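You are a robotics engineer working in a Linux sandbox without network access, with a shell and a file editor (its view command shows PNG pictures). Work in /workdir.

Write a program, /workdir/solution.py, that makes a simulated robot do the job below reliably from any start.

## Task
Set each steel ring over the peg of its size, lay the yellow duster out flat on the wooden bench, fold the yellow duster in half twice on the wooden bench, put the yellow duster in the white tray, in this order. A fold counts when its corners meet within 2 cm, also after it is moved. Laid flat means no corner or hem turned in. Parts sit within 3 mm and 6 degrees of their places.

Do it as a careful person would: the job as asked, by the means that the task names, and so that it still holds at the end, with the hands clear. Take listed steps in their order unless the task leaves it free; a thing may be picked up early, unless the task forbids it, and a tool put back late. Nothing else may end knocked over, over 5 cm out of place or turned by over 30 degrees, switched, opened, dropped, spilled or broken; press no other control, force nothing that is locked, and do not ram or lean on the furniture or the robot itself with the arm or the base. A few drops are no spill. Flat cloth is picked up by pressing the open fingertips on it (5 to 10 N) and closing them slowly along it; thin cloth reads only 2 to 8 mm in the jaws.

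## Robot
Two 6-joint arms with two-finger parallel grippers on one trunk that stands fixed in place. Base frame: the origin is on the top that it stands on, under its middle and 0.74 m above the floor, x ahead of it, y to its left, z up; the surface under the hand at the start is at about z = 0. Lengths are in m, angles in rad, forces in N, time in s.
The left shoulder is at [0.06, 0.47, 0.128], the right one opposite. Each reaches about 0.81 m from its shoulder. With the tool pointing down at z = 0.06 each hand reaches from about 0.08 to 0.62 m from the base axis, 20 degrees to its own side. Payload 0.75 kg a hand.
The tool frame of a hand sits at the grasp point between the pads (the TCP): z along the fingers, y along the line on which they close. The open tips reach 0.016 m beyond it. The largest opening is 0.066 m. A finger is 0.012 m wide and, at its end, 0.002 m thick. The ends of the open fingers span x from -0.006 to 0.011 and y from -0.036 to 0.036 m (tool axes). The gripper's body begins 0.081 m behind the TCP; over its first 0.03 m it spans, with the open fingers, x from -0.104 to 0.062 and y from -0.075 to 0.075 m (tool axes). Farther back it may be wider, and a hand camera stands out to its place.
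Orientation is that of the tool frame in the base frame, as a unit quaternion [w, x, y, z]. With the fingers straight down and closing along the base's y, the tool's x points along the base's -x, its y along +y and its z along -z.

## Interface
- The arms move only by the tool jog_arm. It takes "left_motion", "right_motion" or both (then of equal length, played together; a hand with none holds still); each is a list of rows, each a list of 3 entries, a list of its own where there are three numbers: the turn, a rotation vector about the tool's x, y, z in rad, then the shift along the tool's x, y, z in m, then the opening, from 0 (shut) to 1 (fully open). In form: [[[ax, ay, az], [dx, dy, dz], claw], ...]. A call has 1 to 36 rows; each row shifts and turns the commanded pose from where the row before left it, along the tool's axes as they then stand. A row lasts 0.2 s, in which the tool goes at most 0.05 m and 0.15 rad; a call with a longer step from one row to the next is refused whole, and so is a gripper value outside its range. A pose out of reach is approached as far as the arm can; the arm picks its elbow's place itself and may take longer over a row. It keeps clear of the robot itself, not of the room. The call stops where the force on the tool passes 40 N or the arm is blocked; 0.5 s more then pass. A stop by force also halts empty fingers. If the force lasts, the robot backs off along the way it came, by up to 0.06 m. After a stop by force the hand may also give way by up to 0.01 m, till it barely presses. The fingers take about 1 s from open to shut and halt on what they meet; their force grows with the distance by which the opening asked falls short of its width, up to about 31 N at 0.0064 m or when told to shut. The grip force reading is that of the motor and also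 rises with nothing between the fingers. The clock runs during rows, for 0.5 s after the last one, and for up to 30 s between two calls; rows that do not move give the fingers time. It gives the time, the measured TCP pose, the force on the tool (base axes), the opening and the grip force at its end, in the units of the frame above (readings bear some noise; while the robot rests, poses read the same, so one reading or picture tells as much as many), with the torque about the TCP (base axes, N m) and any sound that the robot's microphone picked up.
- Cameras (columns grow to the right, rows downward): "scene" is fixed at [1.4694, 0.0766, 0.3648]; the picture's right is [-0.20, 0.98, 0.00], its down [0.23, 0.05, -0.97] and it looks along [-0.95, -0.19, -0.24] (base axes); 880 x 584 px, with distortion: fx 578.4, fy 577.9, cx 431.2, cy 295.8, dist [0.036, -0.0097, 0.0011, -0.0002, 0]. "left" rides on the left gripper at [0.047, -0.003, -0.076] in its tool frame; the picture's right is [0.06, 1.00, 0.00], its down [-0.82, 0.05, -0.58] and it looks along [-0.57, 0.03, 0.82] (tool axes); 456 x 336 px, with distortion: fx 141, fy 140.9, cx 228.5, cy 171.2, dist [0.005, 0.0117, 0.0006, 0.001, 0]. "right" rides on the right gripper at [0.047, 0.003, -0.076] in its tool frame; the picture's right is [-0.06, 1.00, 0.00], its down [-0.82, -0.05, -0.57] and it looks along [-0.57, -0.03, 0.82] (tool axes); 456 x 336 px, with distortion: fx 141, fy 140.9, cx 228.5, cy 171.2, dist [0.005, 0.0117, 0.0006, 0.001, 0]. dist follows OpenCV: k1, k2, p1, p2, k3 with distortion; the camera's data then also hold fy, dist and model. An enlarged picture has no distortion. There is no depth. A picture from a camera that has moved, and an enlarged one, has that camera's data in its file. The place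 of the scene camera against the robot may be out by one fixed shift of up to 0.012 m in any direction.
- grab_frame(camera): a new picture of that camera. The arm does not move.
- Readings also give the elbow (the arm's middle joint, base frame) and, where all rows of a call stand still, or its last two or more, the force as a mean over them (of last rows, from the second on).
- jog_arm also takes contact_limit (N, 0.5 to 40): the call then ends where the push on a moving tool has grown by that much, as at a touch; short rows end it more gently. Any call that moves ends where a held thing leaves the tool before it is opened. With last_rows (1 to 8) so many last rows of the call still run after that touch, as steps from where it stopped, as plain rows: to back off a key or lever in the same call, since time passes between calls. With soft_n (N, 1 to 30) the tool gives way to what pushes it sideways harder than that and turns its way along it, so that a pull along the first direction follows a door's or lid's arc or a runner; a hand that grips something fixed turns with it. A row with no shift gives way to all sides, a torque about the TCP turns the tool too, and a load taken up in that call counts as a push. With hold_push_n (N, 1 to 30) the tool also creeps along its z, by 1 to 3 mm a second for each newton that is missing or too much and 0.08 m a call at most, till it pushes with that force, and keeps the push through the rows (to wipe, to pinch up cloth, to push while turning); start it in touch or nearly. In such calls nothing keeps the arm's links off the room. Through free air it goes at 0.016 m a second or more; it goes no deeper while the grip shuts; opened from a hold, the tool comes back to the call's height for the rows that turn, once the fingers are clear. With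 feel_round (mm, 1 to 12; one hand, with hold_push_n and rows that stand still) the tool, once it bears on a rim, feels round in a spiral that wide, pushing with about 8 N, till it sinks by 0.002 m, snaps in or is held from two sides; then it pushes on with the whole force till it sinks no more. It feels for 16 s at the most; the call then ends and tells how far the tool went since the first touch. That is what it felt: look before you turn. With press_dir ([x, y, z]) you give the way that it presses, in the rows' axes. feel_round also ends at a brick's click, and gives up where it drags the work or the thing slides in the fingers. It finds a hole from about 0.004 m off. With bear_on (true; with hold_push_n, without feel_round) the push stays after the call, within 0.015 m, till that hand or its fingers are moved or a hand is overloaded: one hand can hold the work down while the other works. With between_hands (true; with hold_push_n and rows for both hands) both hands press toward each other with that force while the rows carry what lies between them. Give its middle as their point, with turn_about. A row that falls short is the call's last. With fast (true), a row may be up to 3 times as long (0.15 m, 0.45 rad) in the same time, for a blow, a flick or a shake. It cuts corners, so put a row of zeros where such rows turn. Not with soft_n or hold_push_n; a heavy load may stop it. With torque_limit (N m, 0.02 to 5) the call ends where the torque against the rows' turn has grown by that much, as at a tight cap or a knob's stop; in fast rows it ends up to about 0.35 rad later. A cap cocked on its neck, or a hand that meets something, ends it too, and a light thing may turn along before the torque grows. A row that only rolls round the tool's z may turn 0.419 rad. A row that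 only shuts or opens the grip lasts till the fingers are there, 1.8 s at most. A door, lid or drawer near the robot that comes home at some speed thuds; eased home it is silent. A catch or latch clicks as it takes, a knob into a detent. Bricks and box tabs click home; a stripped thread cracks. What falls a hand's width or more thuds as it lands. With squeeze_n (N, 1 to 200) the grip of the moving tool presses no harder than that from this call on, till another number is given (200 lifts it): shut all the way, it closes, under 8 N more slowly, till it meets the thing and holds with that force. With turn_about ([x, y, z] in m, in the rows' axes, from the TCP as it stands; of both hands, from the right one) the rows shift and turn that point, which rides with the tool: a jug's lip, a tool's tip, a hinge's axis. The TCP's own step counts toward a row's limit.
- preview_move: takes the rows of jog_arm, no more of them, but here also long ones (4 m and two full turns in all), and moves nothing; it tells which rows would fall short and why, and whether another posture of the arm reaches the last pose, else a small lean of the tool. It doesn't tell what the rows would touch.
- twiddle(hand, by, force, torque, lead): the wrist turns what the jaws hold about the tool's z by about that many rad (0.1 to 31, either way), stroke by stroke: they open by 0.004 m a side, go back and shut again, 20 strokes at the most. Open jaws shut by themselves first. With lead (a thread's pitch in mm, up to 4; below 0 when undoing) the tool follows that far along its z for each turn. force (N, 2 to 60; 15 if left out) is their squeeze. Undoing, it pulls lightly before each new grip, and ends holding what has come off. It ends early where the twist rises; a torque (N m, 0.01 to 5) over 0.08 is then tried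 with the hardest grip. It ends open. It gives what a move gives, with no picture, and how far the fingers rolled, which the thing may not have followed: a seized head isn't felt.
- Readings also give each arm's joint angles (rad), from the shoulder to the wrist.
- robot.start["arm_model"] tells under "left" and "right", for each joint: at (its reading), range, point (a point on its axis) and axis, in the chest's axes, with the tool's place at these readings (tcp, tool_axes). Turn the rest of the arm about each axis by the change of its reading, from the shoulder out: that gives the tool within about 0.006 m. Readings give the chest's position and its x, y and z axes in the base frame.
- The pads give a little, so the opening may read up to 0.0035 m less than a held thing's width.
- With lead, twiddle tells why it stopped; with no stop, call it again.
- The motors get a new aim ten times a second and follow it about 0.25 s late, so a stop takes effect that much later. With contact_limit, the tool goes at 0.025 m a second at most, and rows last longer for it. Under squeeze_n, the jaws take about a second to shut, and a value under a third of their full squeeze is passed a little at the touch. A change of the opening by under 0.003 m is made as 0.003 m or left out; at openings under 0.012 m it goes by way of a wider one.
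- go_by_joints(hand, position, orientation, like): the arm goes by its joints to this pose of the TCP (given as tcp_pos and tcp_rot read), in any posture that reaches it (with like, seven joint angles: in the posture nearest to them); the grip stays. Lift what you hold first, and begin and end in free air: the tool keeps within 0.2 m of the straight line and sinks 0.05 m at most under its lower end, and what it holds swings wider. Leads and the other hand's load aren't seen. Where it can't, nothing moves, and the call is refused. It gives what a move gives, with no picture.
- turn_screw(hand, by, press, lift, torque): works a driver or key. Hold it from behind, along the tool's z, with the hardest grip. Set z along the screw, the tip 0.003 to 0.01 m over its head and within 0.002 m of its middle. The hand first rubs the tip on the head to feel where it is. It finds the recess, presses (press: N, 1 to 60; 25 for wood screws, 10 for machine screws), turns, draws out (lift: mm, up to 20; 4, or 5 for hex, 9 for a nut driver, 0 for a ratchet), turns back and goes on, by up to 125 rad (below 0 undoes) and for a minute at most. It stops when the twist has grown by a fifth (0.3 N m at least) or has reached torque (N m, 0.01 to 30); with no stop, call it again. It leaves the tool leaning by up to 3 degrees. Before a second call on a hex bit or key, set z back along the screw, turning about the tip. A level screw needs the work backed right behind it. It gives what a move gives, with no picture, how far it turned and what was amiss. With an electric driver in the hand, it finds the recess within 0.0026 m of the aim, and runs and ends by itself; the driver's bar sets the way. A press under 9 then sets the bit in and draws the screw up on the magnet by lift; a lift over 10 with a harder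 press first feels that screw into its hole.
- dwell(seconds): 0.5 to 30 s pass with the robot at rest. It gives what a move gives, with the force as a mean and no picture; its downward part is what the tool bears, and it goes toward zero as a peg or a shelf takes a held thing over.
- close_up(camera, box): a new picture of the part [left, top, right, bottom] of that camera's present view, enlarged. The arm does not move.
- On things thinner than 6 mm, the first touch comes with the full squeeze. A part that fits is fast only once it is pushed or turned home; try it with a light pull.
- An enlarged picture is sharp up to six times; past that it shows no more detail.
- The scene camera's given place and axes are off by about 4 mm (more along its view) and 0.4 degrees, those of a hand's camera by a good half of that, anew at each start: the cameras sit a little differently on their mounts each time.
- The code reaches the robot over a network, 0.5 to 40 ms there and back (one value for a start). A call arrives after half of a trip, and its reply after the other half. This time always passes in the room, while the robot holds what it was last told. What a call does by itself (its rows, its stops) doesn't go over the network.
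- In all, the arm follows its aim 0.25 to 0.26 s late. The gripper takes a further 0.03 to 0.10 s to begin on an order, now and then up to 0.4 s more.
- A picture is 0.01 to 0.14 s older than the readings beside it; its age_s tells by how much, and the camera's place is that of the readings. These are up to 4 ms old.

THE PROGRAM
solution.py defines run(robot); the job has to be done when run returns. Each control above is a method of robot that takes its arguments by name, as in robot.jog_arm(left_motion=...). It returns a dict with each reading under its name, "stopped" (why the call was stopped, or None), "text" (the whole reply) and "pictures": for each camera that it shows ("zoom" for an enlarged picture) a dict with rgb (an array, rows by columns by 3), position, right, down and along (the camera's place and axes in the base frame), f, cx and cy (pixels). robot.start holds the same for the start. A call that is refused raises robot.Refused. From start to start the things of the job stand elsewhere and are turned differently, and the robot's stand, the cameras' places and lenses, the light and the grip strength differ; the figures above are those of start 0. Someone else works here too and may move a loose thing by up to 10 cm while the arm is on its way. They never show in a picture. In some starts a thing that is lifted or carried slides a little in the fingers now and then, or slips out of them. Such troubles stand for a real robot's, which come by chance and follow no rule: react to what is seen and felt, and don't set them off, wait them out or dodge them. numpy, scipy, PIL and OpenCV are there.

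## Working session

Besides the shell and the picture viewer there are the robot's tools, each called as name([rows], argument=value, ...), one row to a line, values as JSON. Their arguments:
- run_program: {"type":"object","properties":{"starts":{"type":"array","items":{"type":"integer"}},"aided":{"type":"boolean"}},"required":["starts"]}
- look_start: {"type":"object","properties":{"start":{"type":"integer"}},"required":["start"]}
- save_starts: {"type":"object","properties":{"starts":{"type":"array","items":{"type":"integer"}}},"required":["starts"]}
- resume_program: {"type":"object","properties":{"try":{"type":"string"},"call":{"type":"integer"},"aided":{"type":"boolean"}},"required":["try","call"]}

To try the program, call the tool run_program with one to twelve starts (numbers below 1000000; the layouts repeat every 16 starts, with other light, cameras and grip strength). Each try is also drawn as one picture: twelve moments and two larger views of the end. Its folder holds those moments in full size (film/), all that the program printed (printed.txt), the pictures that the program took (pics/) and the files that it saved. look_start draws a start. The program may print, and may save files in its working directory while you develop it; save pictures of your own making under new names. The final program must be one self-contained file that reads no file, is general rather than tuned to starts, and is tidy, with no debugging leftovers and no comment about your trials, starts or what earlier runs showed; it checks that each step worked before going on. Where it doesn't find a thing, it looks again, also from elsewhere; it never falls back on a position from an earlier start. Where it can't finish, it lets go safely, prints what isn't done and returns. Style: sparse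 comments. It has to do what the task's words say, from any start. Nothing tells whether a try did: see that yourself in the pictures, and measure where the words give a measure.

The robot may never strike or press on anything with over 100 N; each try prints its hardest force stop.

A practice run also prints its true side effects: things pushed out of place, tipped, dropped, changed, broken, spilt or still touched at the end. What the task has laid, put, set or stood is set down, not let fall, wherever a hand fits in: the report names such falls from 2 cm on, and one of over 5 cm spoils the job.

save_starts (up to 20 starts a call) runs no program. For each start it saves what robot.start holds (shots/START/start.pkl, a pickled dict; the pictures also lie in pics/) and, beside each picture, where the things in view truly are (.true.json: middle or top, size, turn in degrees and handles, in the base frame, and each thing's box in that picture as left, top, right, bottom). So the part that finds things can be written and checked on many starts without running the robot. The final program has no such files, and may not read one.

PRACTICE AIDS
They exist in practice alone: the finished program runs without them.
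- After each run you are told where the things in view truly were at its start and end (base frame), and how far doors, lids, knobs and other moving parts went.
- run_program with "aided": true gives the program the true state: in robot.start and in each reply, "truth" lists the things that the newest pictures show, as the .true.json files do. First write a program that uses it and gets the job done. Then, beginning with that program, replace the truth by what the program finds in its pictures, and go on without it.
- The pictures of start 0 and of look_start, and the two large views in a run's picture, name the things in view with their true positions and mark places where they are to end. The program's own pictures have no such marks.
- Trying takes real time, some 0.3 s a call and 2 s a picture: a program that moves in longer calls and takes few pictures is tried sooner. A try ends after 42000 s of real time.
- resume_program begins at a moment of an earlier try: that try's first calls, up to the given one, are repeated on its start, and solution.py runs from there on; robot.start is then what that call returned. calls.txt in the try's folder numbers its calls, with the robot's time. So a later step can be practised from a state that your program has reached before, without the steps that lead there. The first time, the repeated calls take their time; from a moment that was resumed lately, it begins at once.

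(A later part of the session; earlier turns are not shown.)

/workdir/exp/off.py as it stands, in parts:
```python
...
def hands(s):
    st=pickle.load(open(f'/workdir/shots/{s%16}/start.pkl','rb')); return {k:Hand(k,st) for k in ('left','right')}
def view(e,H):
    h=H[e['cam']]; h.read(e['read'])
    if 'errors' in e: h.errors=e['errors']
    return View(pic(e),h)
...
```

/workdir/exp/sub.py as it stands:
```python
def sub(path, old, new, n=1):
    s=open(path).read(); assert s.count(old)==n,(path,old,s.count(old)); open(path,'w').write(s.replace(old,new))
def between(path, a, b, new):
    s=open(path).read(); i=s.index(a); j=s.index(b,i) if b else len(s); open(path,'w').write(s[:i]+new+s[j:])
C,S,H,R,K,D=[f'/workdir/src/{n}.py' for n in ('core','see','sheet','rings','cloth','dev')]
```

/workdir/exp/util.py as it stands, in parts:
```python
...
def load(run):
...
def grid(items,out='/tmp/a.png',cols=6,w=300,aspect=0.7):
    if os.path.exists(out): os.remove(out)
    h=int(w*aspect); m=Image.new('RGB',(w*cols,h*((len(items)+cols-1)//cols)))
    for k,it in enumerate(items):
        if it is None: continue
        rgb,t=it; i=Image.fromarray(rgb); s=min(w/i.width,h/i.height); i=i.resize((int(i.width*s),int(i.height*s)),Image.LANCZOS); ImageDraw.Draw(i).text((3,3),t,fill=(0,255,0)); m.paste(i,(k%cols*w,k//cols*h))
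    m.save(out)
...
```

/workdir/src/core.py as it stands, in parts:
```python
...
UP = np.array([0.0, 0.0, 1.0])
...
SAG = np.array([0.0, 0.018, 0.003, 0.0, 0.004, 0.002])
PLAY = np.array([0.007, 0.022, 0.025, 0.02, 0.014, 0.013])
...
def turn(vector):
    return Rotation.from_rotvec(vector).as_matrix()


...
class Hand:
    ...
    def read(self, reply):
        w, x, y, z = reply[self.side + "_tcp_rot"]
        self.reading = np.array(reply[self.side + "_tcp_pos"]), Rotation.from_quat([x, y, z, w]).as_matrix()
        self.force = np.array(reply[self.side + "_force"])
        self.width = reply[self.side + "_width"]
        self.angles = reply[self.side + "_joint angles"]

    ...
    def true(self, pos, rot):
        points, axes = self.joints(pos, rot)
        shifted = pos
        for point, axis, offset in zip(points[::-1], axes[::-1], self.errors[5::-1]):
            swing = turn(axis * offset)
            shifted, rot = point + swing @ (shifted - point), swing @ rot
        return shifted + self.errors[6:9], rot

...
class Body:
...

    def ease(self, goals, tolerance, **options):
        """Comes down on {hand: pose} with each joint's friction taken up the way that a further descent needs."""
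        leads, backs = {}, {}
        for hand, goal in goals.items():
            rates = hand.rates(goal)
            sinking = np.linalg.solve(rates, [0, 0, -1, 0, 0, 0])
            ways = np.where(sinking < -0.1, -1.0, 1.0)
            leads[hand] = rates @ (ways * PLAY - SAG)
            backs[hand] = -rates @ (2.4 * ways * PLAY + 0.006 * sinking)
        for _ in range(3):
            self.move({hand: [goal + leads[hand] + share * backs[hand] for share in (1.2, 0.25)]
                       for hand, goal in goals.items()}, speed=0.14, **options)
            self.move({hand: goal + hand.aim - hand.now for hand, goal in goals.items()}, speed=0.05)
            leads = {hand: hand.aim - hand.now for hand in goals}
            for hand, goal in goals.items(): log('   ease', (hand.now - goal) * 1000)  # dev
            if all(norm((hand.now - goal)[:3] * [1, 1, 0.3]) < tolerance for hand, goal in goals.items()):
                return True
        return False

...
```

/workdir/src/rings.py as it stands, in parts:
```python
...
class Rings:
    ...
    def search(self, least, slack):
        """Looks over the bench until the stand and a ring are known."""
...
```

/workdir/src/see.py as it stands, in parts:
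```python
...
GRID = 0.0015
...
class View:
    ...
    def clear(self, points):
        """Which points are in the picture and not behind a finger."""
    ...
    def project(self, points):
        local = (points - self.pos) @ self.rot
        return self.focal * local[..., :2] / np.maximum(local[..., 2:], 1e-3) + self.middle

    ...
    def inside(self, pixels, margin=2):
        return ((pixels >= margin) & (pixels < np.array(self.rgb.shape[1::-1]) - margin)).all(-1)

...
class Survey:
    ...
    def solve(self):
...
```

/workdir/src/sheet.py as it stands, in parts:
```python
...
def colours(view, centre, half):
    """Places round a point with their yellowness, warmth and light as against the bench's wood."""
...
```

```bash
cd /workdir; cat > /tmp/q.py <<'E'
import re,ast,glob,numpy as np
for run in sorted(glob.glob('runs/029_start*/')):
    L=open(run+'log.txt').read().split('\n'); last=None; sh=None
    for l in L:
        if l.startswith('SHEET'): sh=l
        if l.startswith('DUSTER sheet'): last=np.array(ast.literal_eval(re.search(r'own (\[\[.*?\]\])',l).group(1)))
        if l.startswith('MEASURE 1'): ms=re.search(r'sides (\[.*?\])',l).group(1)
        if l.startswith('PACKET fold2 mid'):
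            c=np.array(ast.literal_eval(re.search(r'own (\[\[.*?\]\])',l).group(1))); r=np.argsort(last[:,1])[:2]
            print(run[-4:-1],'moved',(c-last)[r,:2].tolist(),'trueL',np.ptp(last[:,1]),'over',re.search(r'sides (\[.*?\])',sh).group(1),'meas',ms,'true corner',last[r,:2].min(0),end=' ')
        if l.startswith('TARGET'): print(l[:45], l.split('tips')[1][:24])
E
python3 /tmp/q.py; grep -h "   tray" runs/029_start*/log.txt | head -20; python3 - <<'E'
import json,glob
for s in range(16):
    for c in ('scene',):
        d=json.load(open(f'/workdir/shots/{s}/pics/000_{c}.true.json'))
        for t in (d if isinstance(d,list) else d.get('things',d)):
            if 'tray' in t['name']: print(s,{k:v for k,v in t.items() if k not in('box','name')})
E
```

```text
145 moved [[1, 9], [1, 9]] trueL 301 over [147. 296. 147. 300.] meas [146, 297, 147, 299] true corner [279 -52] TARGET (array([ 0.3, 10.8,  0. ]), 2) place [  [ 0.2748 -0.0508  0.   
146 moved [[2, 5], [-3, 11]] trueL 304 over [148. 285. 142. 284.] meas [146, 288, 144, 280] true corner [287 -20] TARGET (array([-3.6,  5.8,  0. ]), 7) place [  [ 0.2808 -0.0132  0.   
147 moved [[0, 9], [0, 8]] trueL 300 over [150. 296. 147. 297.] meas [148, 297, 148, 296] true corner [278 -52] TARGET (array([0.3, 7.1, 0. ]), 1) place [75.  [ 0.2762 -0.0483  0.   
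152 moved [[-1, 1], [-1, 0]] trueL 296 over [147. 276. 142. 288.] meas [146, 276, 144, 287] true corner [274 -29] TARGET (array([-3.6,  2.3,  0. ]), -1) place   [ 0.2732 -0.0231  0.   
152 moved [[-1, 10], [-1, 10]] trueL 298 over [131. 289. 148. 296.] meas [131, 290, 149, 295] true corner [297 -54] TARGET (array([-2.4,  9. ,  0. ]), 4) place [  [ 0.299  -0.0471  0.   
153 moved [[2, 9], [2, 12]] trueL 294 over [147. 295. 147. 295.] meas [146, 296, 147, 295] true corner [283  10] TARGET (array([ 2. , 11.7,  0. ]), 4) place [  [0.2826 0.0043 0.    ] 
154 moved [[4, 11], [3, 15]] trueL 301 over [147. 294. 147. 297.] meas [148, 296, 148, 297] true corner [284 -50] TARGET (array([ 7.5, 10.8,  0. ]), 3) place [  [ 0.2762 -0.0464  0.   
154 moved [[5, 9], [-1, 22]] trueL 307 over [146. 282. 140. 296.] meas [144, 283, 142, 295] true corner [281 -30] TARGET (array([2.8, 8.4, 0. ]), 9) place [ 74  [ 0.2758 -0.0251  0.   
155 moved [[2, 3], [1, 3]] trueL 296 over [147. 281. 138. 287.] meas [145, 282, 139, 288] true corner [272 -21] TARGET (array([0.2, 3.3, 0. ]), 2) place [75.  [ 0.2741 -0.0197  0.   
155 moved [[2, 11], [2, 12]] trueL 295 over [147. 296. 145. 295.] meas [147, 297, 147, 296] true corner [275 -52] TARGET (array([3. , 8.8, 0. ]), 2) place [75.  [ 0.2748 -0.0474  0.   
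156 moved [[0, 5], [2, 2]] trueL 297 over [147. 296. 147. 293.] meas [146, 296, 148, 294] true corner [270 -49] TARGET (array([-1. ,  2.8,  0. ]), 2) place [  [ 0.2743 -0.0465  0.   
157 moved [[-1, 16], [-1, 15]] trueL 299 over [145. 284. 145. 291.] meas [146, 286, 146, 291] true corner [276 -10] TARGET (array([ 0.9, 13.6,  0. ]), 0) place [  [ 0.2748 -0.01    0.   
157 moved [[0, 9], [-10, 20]] trueL 300 over [148. 296. 145. 297.] meas [146, 296, 146, 298] true corner [277 -44] TARGET (array([-5.1,  8.8,  0. ]), 6) place [  [ 0.2716 -0.0451  0.   
158 moved [[-2, 15], [-2, 12]] trueL 296 over [147. 291. 143. 288.] meas [147, 293, 144, 287] true corner [278  -8] TARGET (array([-1.8, 11.3,  0. ]), 3) place [  [ 0.2807 -0.0091  0.   
158 moved [[0, 9], [1, 10]] trueL 304 over [147. 290. 142. 293.] meas [145, 292, 140, 294] true corner [278 -29] TARGET (array([0.8, 6.8, 0. ]), 6) place [75.  [ 0.2804 -0.0258  0.   
159 moved [[3, 15], [2, 16]] trueL 295 over [146. 293. 144. 291.] meas [146, 293, 145, 291] true corner [281 -48] TARGET (array([ 4.7, 17. ,  0. ]), 4) place [  [ 0.2727 -0.0469  0.   
   tray 1.37 [0.583  0.3678 0.022 ] 0
   tray 1.27 [0.583  0.3678 0.022 ] 0
   tray 1.29 [0.5965 0.3415 0.022 ] 0
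   tray 1.23 [0.5965 0.3415 0.022 ] 0
0 {'top': [0.584, 0.359, 0.003], 'size': [0.21, 0.21], 'yaw': 91.0}
0 {'centre': [0.584, 0.359, 0.011], 'size': [0.22, 0.22, 0.022], 'yaw': 91.0, 'tilt': 0, 'foot_top_z': [0.0, 0.022]}
1 {'top': [0.585, 0.37, 0.003], 'size': [0.21, 0.21], 'yaw': 90.0}
1 {'centre': [0.585, 0.37, 0.011], 'size': [0.22, 0.22, 0.022], 'yaw': 90.0, 'tilt': 0, 'foot_top_z': [0.0, 0.022]}
2 {'top': [0.601, 0.35, 0.003], 'size': [0.21, 0.21], 'yaw': 88.0}
2 {'centre': [0.601, 0.35, 0.011], 'size': [0.22, 0.22, 0.022], 'yaw': 88.0, 'tilt': 0, 'foot_top_z': [0.0, 0.022]}
3 {'top': [0.603, 0.338, 0.003], 'size': [0.21, 0.21], 'yaw': 88.0}
3 {'centre': [0.603, 0.338, 0.011], 'size': [0.22, 0.22, 0.022], 'yaw': 88.0, 'tilt': 0, 'foot_top_z': [0.0, 0.022]}
4 {'top': [0.597, 0.349, 0.003], 'size': [0.21, 0.21], 'yaw': 88.0}
4 {'centre': [0.597, 0.349, 0.011], 'size': [0.22, 0.22, 0.022], 'yaw': 88.0, 'tilt': 0, 'foot_top_z': [0.0, 0.022]}
5 {'top': [0.592, 0.347, 0.003], 'size': [0.21, 0.21], 'yaw': 87.0}
5 {'centre': [0.592, 0.347, 0.011], 'size': [0.22, 0.22, 0.022], 'yaw': 87.0, 'tilt': 0, 'foot_top_z': [0.0, 0.022]}
6 {'top': [0.593, 0.353, 0.003], 'size': [0.21, 0.21], 'yaw': 89.0}
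6 {'centre': [0.593, 0.353, 0.011], 'size': [0.22, 0.22, 0.022], 'yaw': 89.0, 'tilt': 0, 'foot_top_z': [0.0, 0.022]}
7 {'top': [0.593, 0.354, 0.003], 'size': [0.21, 0.21], 'yaw': 88.0}
7 {'centre': [0.593, 0.354, 0.011], 'size': [0.22, 0.22, 0.022], 'yaw': 88.0, 'tilt': 0, 'foot_top_z': [0.0, 0.022]}
8 {'top': [0.601, 0.358, 0.003], 'size': [0.21, 0.21], 'yaw': 94.0}
9 {'top': [0.597, 0.468, 0.003], 'size': [0.21, 0.21], 'yaw': 91.0}
9 {'centre': [0.597, 0.468, 0.011], 'size': [0.22, 0.22, 0.022], 'yaw': 91.0, 'tilt': 0, 'foot_top_z': [0.0, 0.022]}
10 {'top': [0.594, 0.389, 0.003], 'size': [0.21, 0.21], 'yaw': 91.0}
10 {'centre': [0.594, 0.389, 0.011], 'size': [0.22, 0.22, 0.022], 'yaw': 91.0, 'tilt': 0, 'foot_top_z': [0.0, 0.022]}
11 {'top': [0.585, 0.354, 0.003], 'size': [0.21, 0.21], 'yaw': 93.0}
11 {'centre': [0.585, 0.354, 0.011], 'size': [0.22, 0.22, 0.022], 'yaw': 93.0, 'tilt': 0, 'foot_top_z': [0.0, 0.022]}
12 {'top': [0.599, 0.339, 0.003], 'size': [0.21, 0.21], 'yaw': 82.0}
12 {'centre': [0.599, 0.339, 0.011], 'size': [0.22, 0.22, 0.022], 'yaw': 82.0, 'tilt': 0, 'foot_top_z': [0.0, 0.022]}
13 {'top': [0.607, 0.392, 0.003], 'size': [0.21, 0.21], 'yaw': 93.0}
13 {'centre': [0.607, 0.392, 0.011], 'size': [0.22, 0.22, 0.022], 'yaw': 93.0, 'tilt': 0, 'foot_top_z': [0.0, 0.022]}
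14 {'top': [0.59, 0.344, 0.003], 'size': [0.21, 0.21], 'yaw': 86.0}
14 {'centre': [0.59, 0.344, 0.011], 'size': [0.22, 0.22, 0.022], 'yaw': 86.0, 'tilt': 0, 'foot_top_z': [0.0, 0.022]}
15 {'top': [0.6, 0.351, 0.003], 'size': [0.21, 0.21], 'yaw': 85.0}
15 {'centre': [0.6, 0.351, 0.011], 'size': [0.22, 0.22, 0.022], 'yaw': 85.0, 'tilt': 0, 'foot_top_z': [0.0, 0.022]}
```

```bash
cd /workdir; cat > /tmp/e.py <<'E'
exec(open('/workdir/exp/sub.py').read())
# core: ease toward any direction
sub(C,'''    def ease(self, goals, tolerance, **options):
        """Comes down on {hand: pose} with each joint's friction taken up the way that a further descent needs."""''',
'''    def ease(self, goals, tolerance, way=-UP, **options):
        """Arrives at {hand: pose} with each joint's friction taken up for going on that way."""''')
sub(C,'''            sinking = np.linalg.solve(rates, [0, 0, -1, 0, 0, 0])
            ways = np.where(sinking < -0.1, -1.0, 1.0)
            leads[hand] = rates @ (ways * PLAY - SAG)
            backs[hand] = -rates @ (2.4 * ways * PLAY + 0.006 * sinking)''',
'''            onward = np.linalg.solve(rates, [*way, 0, 0, 0])
            ways = np.where(onward < -0.1, -1.0, 1.0)
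            leads[hand] = rates @ (ways * PLAY - SAG)
            backs[hand] = -rates @ (2.4 * ways * PLAY + 0.006 * onward)''')
s=open(H).read()
s+='''

def find_edge(view, centre, half):
    """The y at which the bench's wood gives way to the floor on the left."""
    places, valid, yellow, hue, warmth, light = colours(view, centre, half)
    rows = abs(places[:, 0, 0] - centre[0]) < 0.04
    profile = np.ma.median(np.ma.masked_array(warmth, ~valid | yellow)[rows], axis=0).filled(np.nan)
    for index in range(16, len(profile) - 24):
        wood, floor = np.median(profile[index - 16:index - 2]), profile[index + 3:index + 24].max()
        if wood > -0.15 and wood - floor > 0.2:
            near = np.clip((profile[index - 4:index + 12] - floor) / (wood - floor), 0, 1)
            return places[0, index - 4, 1] + (near.sum() - 0.5) * GRID
'''
open(H,'w').write(s)
E
python3 /tmp/e.py; cat > /tmp/t.py <<'E'
exec(open('/workdir/exp/off.py').read())
import glob
items=[]
for run in sorted(glob.glob('/workdir/runs/02[6-9]_start*/')):
    s=int(run.split('start')[-1][:-1]); Hs=hands(s); n=0
    for e in load(run[:-1]):
        if e['tag']=='tray' and n<1:
            n+=1; v=view(e,Hs); out=[]
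            for x in (.35,.42,.6):
                c=np.array([x,.54+.1*(s%16==9),0])
                try: out.append(find_edge(v,c,.12))
                except Trouble: out.append('t')
            print(s,[o if o in(None,'t') else round(o,4) for o in out]); items.append((v.rgb,str(s)))
grid(items[:24],cols=6,w=300)
E
python3 /tmp/t.py
```

```text
100 [None, None, None]
101 [None, None, None]
103 [None, None, None]
104 [None, None, None]
105 [None, None, None]
109 [None, None, None]
96 [None, None, None]
97 [None, None, None]
98 [None, None, None]
99 [None, None, None]
112 [None, None, None]
113 [None, None, None]
114 [None, None, None]
115 [None, None, None]
116 [None, None, None]
118 [None, None, None]
119 [None, None, None]
121 [None, None, None]
123 [None, None, None]
126 [None, None, None]
128 [None, None, None]
129 [None, None, None]
131 [None, None, None]
132 [None, None, None]
133 [None, None, None]
134 [None, None, None]
135 [None, None, None]
138 [None, None, None]
140 [None, None, None]
141 [None, None, None]
145 [None, None, None]
147 [None, None, None]
```

View /tmp/a.png

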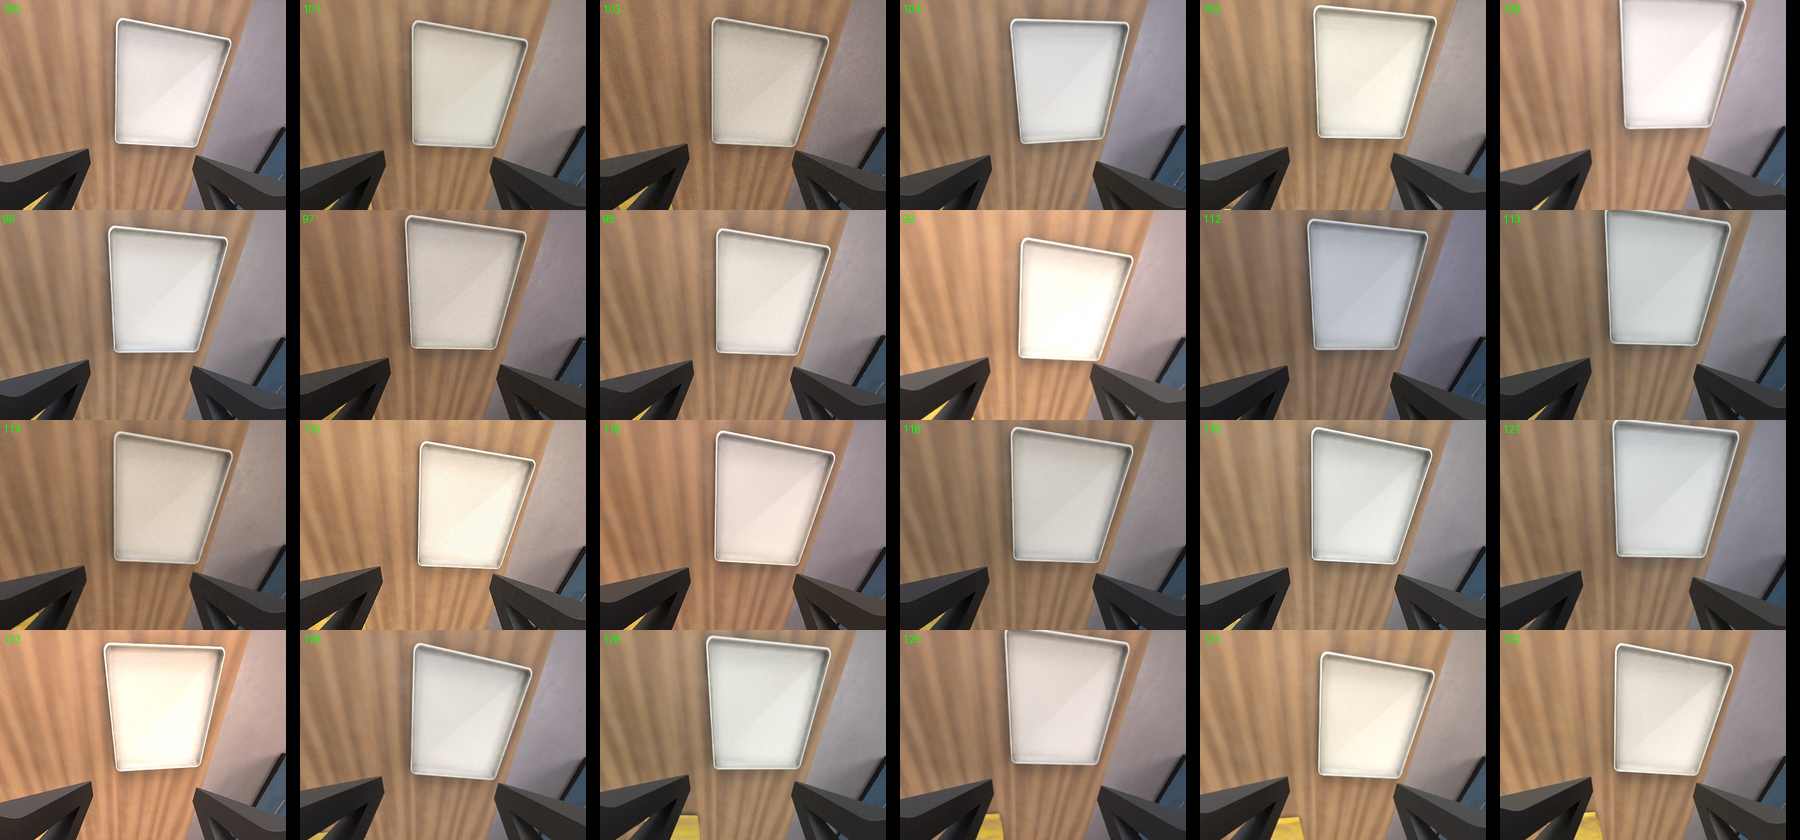

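```bash
cd /workdir; diff src/core.py src/core_v8.py; tail -15 src/sheet.py
```

```text
324,325c324,325
<     def ease(self, goals, tolerance, way=-UP, **options):
<         """Arrives at {hand: pose} with each joint's friction taken up for going on that way."""
---
>     def ease(self, goals, tolerance, **options):
>         """Comes down on {hand: pose} with each joint's friction taken up the way that a further descent needs."""
329,330c329,330
<             onward = np.linalg.solve(rates, [*way, 0, 0, 0])
<             ways = np.where(onward < -0.1, -1.0, 1.0)
---
>             sinking = np.linalg.solve(rates, [0, 0, -1, 0, 0, 0])
>             ways = np.where(sinking < -0.1, -1.0, 1.0)
332c332
<             backs[hand] = -rates @ (2.4 * ways * PLAY + 0.006 * onward)
---
>             backs[hand] = -rates @ (2.4 * ways * PLAY + 0.006 * sinking)
    score, yaw, place = max(trials, key=lambda trial: trial[0])
    log('   tray', round(float(score), 2), place, round(np.degrees(yaw)))  # dev
    return np.r_[at(place, 0.0), yaw] if score > 0.75 else None


def find_edge(view, centre, half):
    """The y at which the bench's wood gives way to the floor on the left."""
    places, valid, yellow, hue, warmth, light = colours(view, centre, half)
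    rows = abs(places[:, 0, 0] - centre[0]) < 0.04
    profile = np.ma.median(np.ma.masked_array(warmth, ~valid | yellow)[rows], axis=0).filled(np.nan)
    for index in range(16, len(profile) - 24):
        wood, floor = np.median(profile[index - 16:index - 2]), profile[index + 3:index + 24].max()
        if wood > -0.15 and wood - floor > 0.2:
            near = np.clip((profile[index - 4:index + 12] - floor) / (wood - floor), 0, 1)
            return places[0, index - 4, 1] + (near.sum() - 0.5) * GRID
```

```bash
cd /workdir; cat > /tmp/t.py <<'E'
exec(open('/workdir/exp/off.py').read())
import glob
items=[]
for run in sorted(glob.glob('/workdir/runs/02[89]_start*/')):
    s=int(run.split('start')[-1][:-1]); Hs=hands(s); n=0; Y=.54+.1*(s%16==9)
    for e in load(run[:-1]):
        if e['cam']!='left' or n>=2: continue
        p=e['pic']; A=np.c_[p['right'],p['down'],p['along']]
        for x in (.35,.45,.27):
            q=(np.array([[x,Y-.05,0],[x,Y+.05,0]])-p['position'])@A; u=p['f']*q[:,:2]/q[:,2:]
            if (q[:,2]>0).all() and ((u+[p['cx'],p['cy']]>0)&(u+[p['cx'],p['cy']]<[456,336])).all():
                v=view(e,Hs); c=np.array([x,Y,0])
                if not v.clear(c+np.array([[0,-.04,0],[0,0,0],[0,.04,0]])).all(): continue
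                o=find_edge(v,c,.12); n+=1
                print(s,e['tag'],x,'cam',v.pos.round(2),None if o is None else round((o-Y)*1000,1)); items.append((v.rgb,str(s))); break
if items: grid(items[:24],cols=6,w=300)
E
python3 /tmp/t.py
```

```text
(no output)
```

```bash
cd /workdir; cat > /tmp/t.py <<'E'
exec(open('/workdir/exp/off.py').read())
import glob
items=[]
for run in sorted(glob.glob('/workdir/runs/02[5-9]_start*/')):
    s=int(run.split('start')[-1][:-1]); Hs=hands(s); n=0; Y=.54+.1*(s%16==9)
    try: L=load(run[:-1])
    except Exception: continue
    for e in L:
        if e['cam']!='left' or n>=1 or e['read'] is None: continue
        p=e['pic']; A=np.c_[p['right'],p['down'],p['along']]
        for x in (.35,.45,.27,.55,.65):
            q=(np.array([[x,Y-.03,0],[x,Y+.04,0]])-p['position'])@A; u=p['f']*q[:,:2]/q[:,2:]
            if (q[:,2]>0).all() and ((u+[p['cx'],p['cy']]>0)&(u+[p['cx'],p['cy']]<[456,336])).all():
                v=view(e,Hs); c=np.array([x,Y,0])
                o=find_edge(v,c,.12); n+=1
                print(s,e['tag'],x,'cam',v.pos.round(2),None if o is None else round((o-Y)*1000,1)); items.append((v.rgb,str(s))); break
if items: grid(items[:24],cols=6,w=300)
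E
python3 /tmp/t.py
cat > /tmp/t2.py <<'E'
exec(open('/workdir/exp/off.py').read())
import glob
# the far edge as a stand-in: turn the world by 90 degrees
Q=turn(np.pi/2*UP)
for run in sorted(glob.glob('/workdir/runs/02[6-9]_start*/')):
    s=int(run.split('start')[-1][:-1]); Hs=hands(s)
    for e in load(run[:-1]):
        if e['tag']=='tray':
            v=view(e,Hs); v.pos=Q@v.pos; v.rot=Q@v.rot; v.clear=lambda P,v=v:v.inside(v.project(P))
            o=find_edge(v,Q@np.array([.73,.42,0]),.1); print(s,o and round((o-.73)*1000,1),end='; '); break
E
python3 /tmp/t2.py
```

```text
105 over2 0.65 cam [0.45 0.54 0.47] None
106 ring12 0.65 cam [0.69 0.2  0.25] 6.4
100 10.9; 101 0.2; 103 4.4; 104 1.8; 105 8.4; 109 None; 96 8.6; 97 6.0; 98 2.8; 99 None; 112 8.9; 113 5.9; 114 -1.9; 115 None; 116 9.0; 118 4.4; 119 4.8; 121 8.4; 123 4.8; 126 5.5; 128 8.8; 129 4.3; 131 None; 132 10.2; 133 2.8; 134 4.6; 135 1.9; 138 2.6; 140 None; 141 None; 145 4.5; 147 None; Traceback (most recent call last):
  File "/tmp/t.py", line 15, in <module>
    o=find_edge(v,c,.12); n+=1
  File "<string>", line 851, in find_edge
  File "<string>", line 674, in colours
  File "<string>", line 404, in plan
Trouble: the camera does not show the place
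```

```bash
cd /workdir; cat > /tmp/t2.py <<'E'
exec(open('/workdir/exp/off.py').read())
import glob
Q=turn(np.pi/2*UP)
for run in sorted(glob.glob('/workdir/runs/02[6-9]_start*/')):
    s=int(run.split('start')[-1][:-1]); Hs=hands(s)
    for e in load(run[:-1]):
        if e['tag']=='tray':
            v=view(e,Hs); clear=v.clear; v0=view(e,Hs); v.pos=Q@v.pos; v.rot=Q@v.rot; v.clear=lambda P:v0.clear(P@Q)
            c=Q@np.array([.72,.205+.1*(s%16==9),0]); o=find_edge(v,c,.1)
            places, valid, yellow, hue, warmth, light = colours(v,c,.1); rows = abs(places[:, 0, 0] - c[0]) < 0.04
            pr=np.ma.median(np.ma.masked_array(warmth, ~valid | yellow)[rows], axis=0).filled(np.nan)
            print(s,o and round((o-.73)*1000,1),(pr[40:110:4]*100).round()); break
E
python3 /tmp/t2.py
```

```text
100 6.6 [ -1.  -1.  -3.  -4.  -4.  -4.  -4.  -2.  -1.  -3. -32. -44. -44. -44. -44. -44. -44. -44.]
101 0.6 [  1.   0.  -0.  -2.  -7.  -3.  -1.  -0.  -2. -31. -43. -43. -43. -43. -43. -43. -44. -43.]
103 3.0 [  4.   2.   0.  -0.  -1.  -7.  -0.   1.   1. -17. -41. -41. -41. -42. -42. -41. -42. -42.]
104 1.2 [  1.  -1.  -2.  -3.  -3.  -2.  -1.  -1.  -3. -29. -43. -43. -43. -43. -43. -43. -43. -44.]
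105 7.1 [  2.   1.  -0.  -4.  -3.  -3.  -1.  -0.   1.  -2. -28. -42. -43. -42. -42. -42. -42. -42.]
109 3.0 [  2.   0.  -1.  -3.  -4.  -3.  -1.  -1.  -1. -15. -39. -42. -42. -42. -42. -42. -42. -42.]
96 5.8 [  2.   1.  -0.  -2.  -5.  -3.  -2.  -0.   0.  -6. -35. -42. -42. -43. -43. -43. -43. -43.]
97 4.1 [  2.   1.   0.  -1.  -1.  -1.   0.   0.  -0.  -9. -38. -44. -44. -44. -43. -43. -43. -43.]
98 0.4 [  1.  -1.  -2.  -2.  -3.  -7.  -1.  -0.  -3. -32. -41. -42. -42. -42. -42. -43. -43. -43.]
99 11.1 [ 14.  14.  13.  12.   7. -27. -28. -15.   9.  12.  -8. -28. -29. -30. -30. -30. -30. -30.]
112 5.9 [  1.   1.  -1.  -4.  -4.  -3.  -2.  -1.  -0.  -5. -33. -43. -43. -43. -43. -43. -43. -44.]
113 4.4 [  1.   0.  -1.  -3.  -3.  -2.  -3.  -0.  -0. -11. -39. -42. -43. -43. -43. -43. -43. -43.]
114 -4.1 [  3.   2.   1.  -7.  -4.   2.   3.   2. -19. -37. -38. -38. -38. -38. -39. -39. -39. -39.]
115 12.8 [ 12.  12.  11.  10.   7. -31. -30. -15.   4.  12.   3. -28. -31. -31. -31. -31. -31. -31.]
116 4.7 [ 20.  19.  18.  17.  16.  14.  15.  19.  20.   9. -21. -24. -24. -24. -23. -24. -24. -24.]
118 3.2 [  1.  -0.  -2.  -2.  -3.  -8.  -1.  -0.  -0. -15. -40. -42. -42. -42. -42. -42. -42. -42.]
119 3.2 [  1.  -1.  -2.  -3.  -3.  -3.  -2.  -1.  -1. -19. -42. -43. -43. -43. -43. -43. -43. -43.]
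121 7.5 [  1.   1.  -1.  -3.  -5.  -5.  -4.  -2.  -0.  -2. -30. -43. -44. -44. -44. -44. -44. -44.]
123 6.1 [  4.   3.   2.   1.  -0.   0.   0.   1.   2.  -2. -32. -39. -39. -39. -39. -39. -40. -40.]
126 5.0 [ -0.  -1.  -2.  -2.  -4.  -4.  -3.  -1.  -0.  -7. -37. -43. -43. -43. -43. -43. -44. -44.]
128 6.2 [  2.   1.  -1.  -3.  -7.  -4.  -3.  -1.   0.  -4. -32. -42. -42. -42. -42. -42. -42. -43.]
129 2.7 [  3.   2.   0.  -0.  -1.  -1.   1.   1.   0. -18. -40. -41. -41. -41. -41. -41. -41. -42.]
131 10.8 [  2.   2.   1.   1.  -1.  -1.  -5. -25.  -5.   1. -13. -38. -41. -41. -41. -41. -41. -42.]
132 5.8 [ -1.  -1.  -3.  -4.  -4.  -4.  -7.  -2.  -1.  -8. -38. -44. -44. -44. -44. -44. -44. -44.]
133 3.3 [  0.  -1.  -2.  -3.  -4.  -3.  -3.  -1.  -1. -17. -42. -44. -44. -44. -44. -44. -44. -44.]
134 4.3 [  4.   4.   2.   1.   1.   1.   2.   2.   3.  -9. -36. -40. -40. -40. -40. -40. -41. -40.]
135 -0.4 [  0.  -1.  -2.  -3.  -2.  -2.  -1.  -1.  -7. -34. -43. -43. -43. -43. -43. -43. -43. -43.]
138 1.4 [  2.   0.  -1.  -2.  -2.  -1.  -0.   0.  -2. -28. -41. -42. -41. -42. -42. -42. -42. -42.]
140 12.0 [-12. -15.  -2.  -3.  -4.  -5.  -4.  -3.  -2.  -2.  -5. -35. -44. -44. -44. -44. -45. -45.]
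141 5.8 [  2.   1.  -0.  -1.  -2.  -2.  -1.  -0.   0.  -5. -34. -42. -42. -42. -42. -42. -42. -42.]
145 2.7 [  1.  -0.  -2.  -3.  -3.  -2.  -1.  -1.  -1. -19. -42. -44. -44. -44. -44. -44. -44. -44.]
147 7.8 [ -0.  -1.  -2.  -3.  -3.  -7. -38. -22.  -1.  -5. -34. -44. -44. -44. -44. -44. -44. -45.]
```

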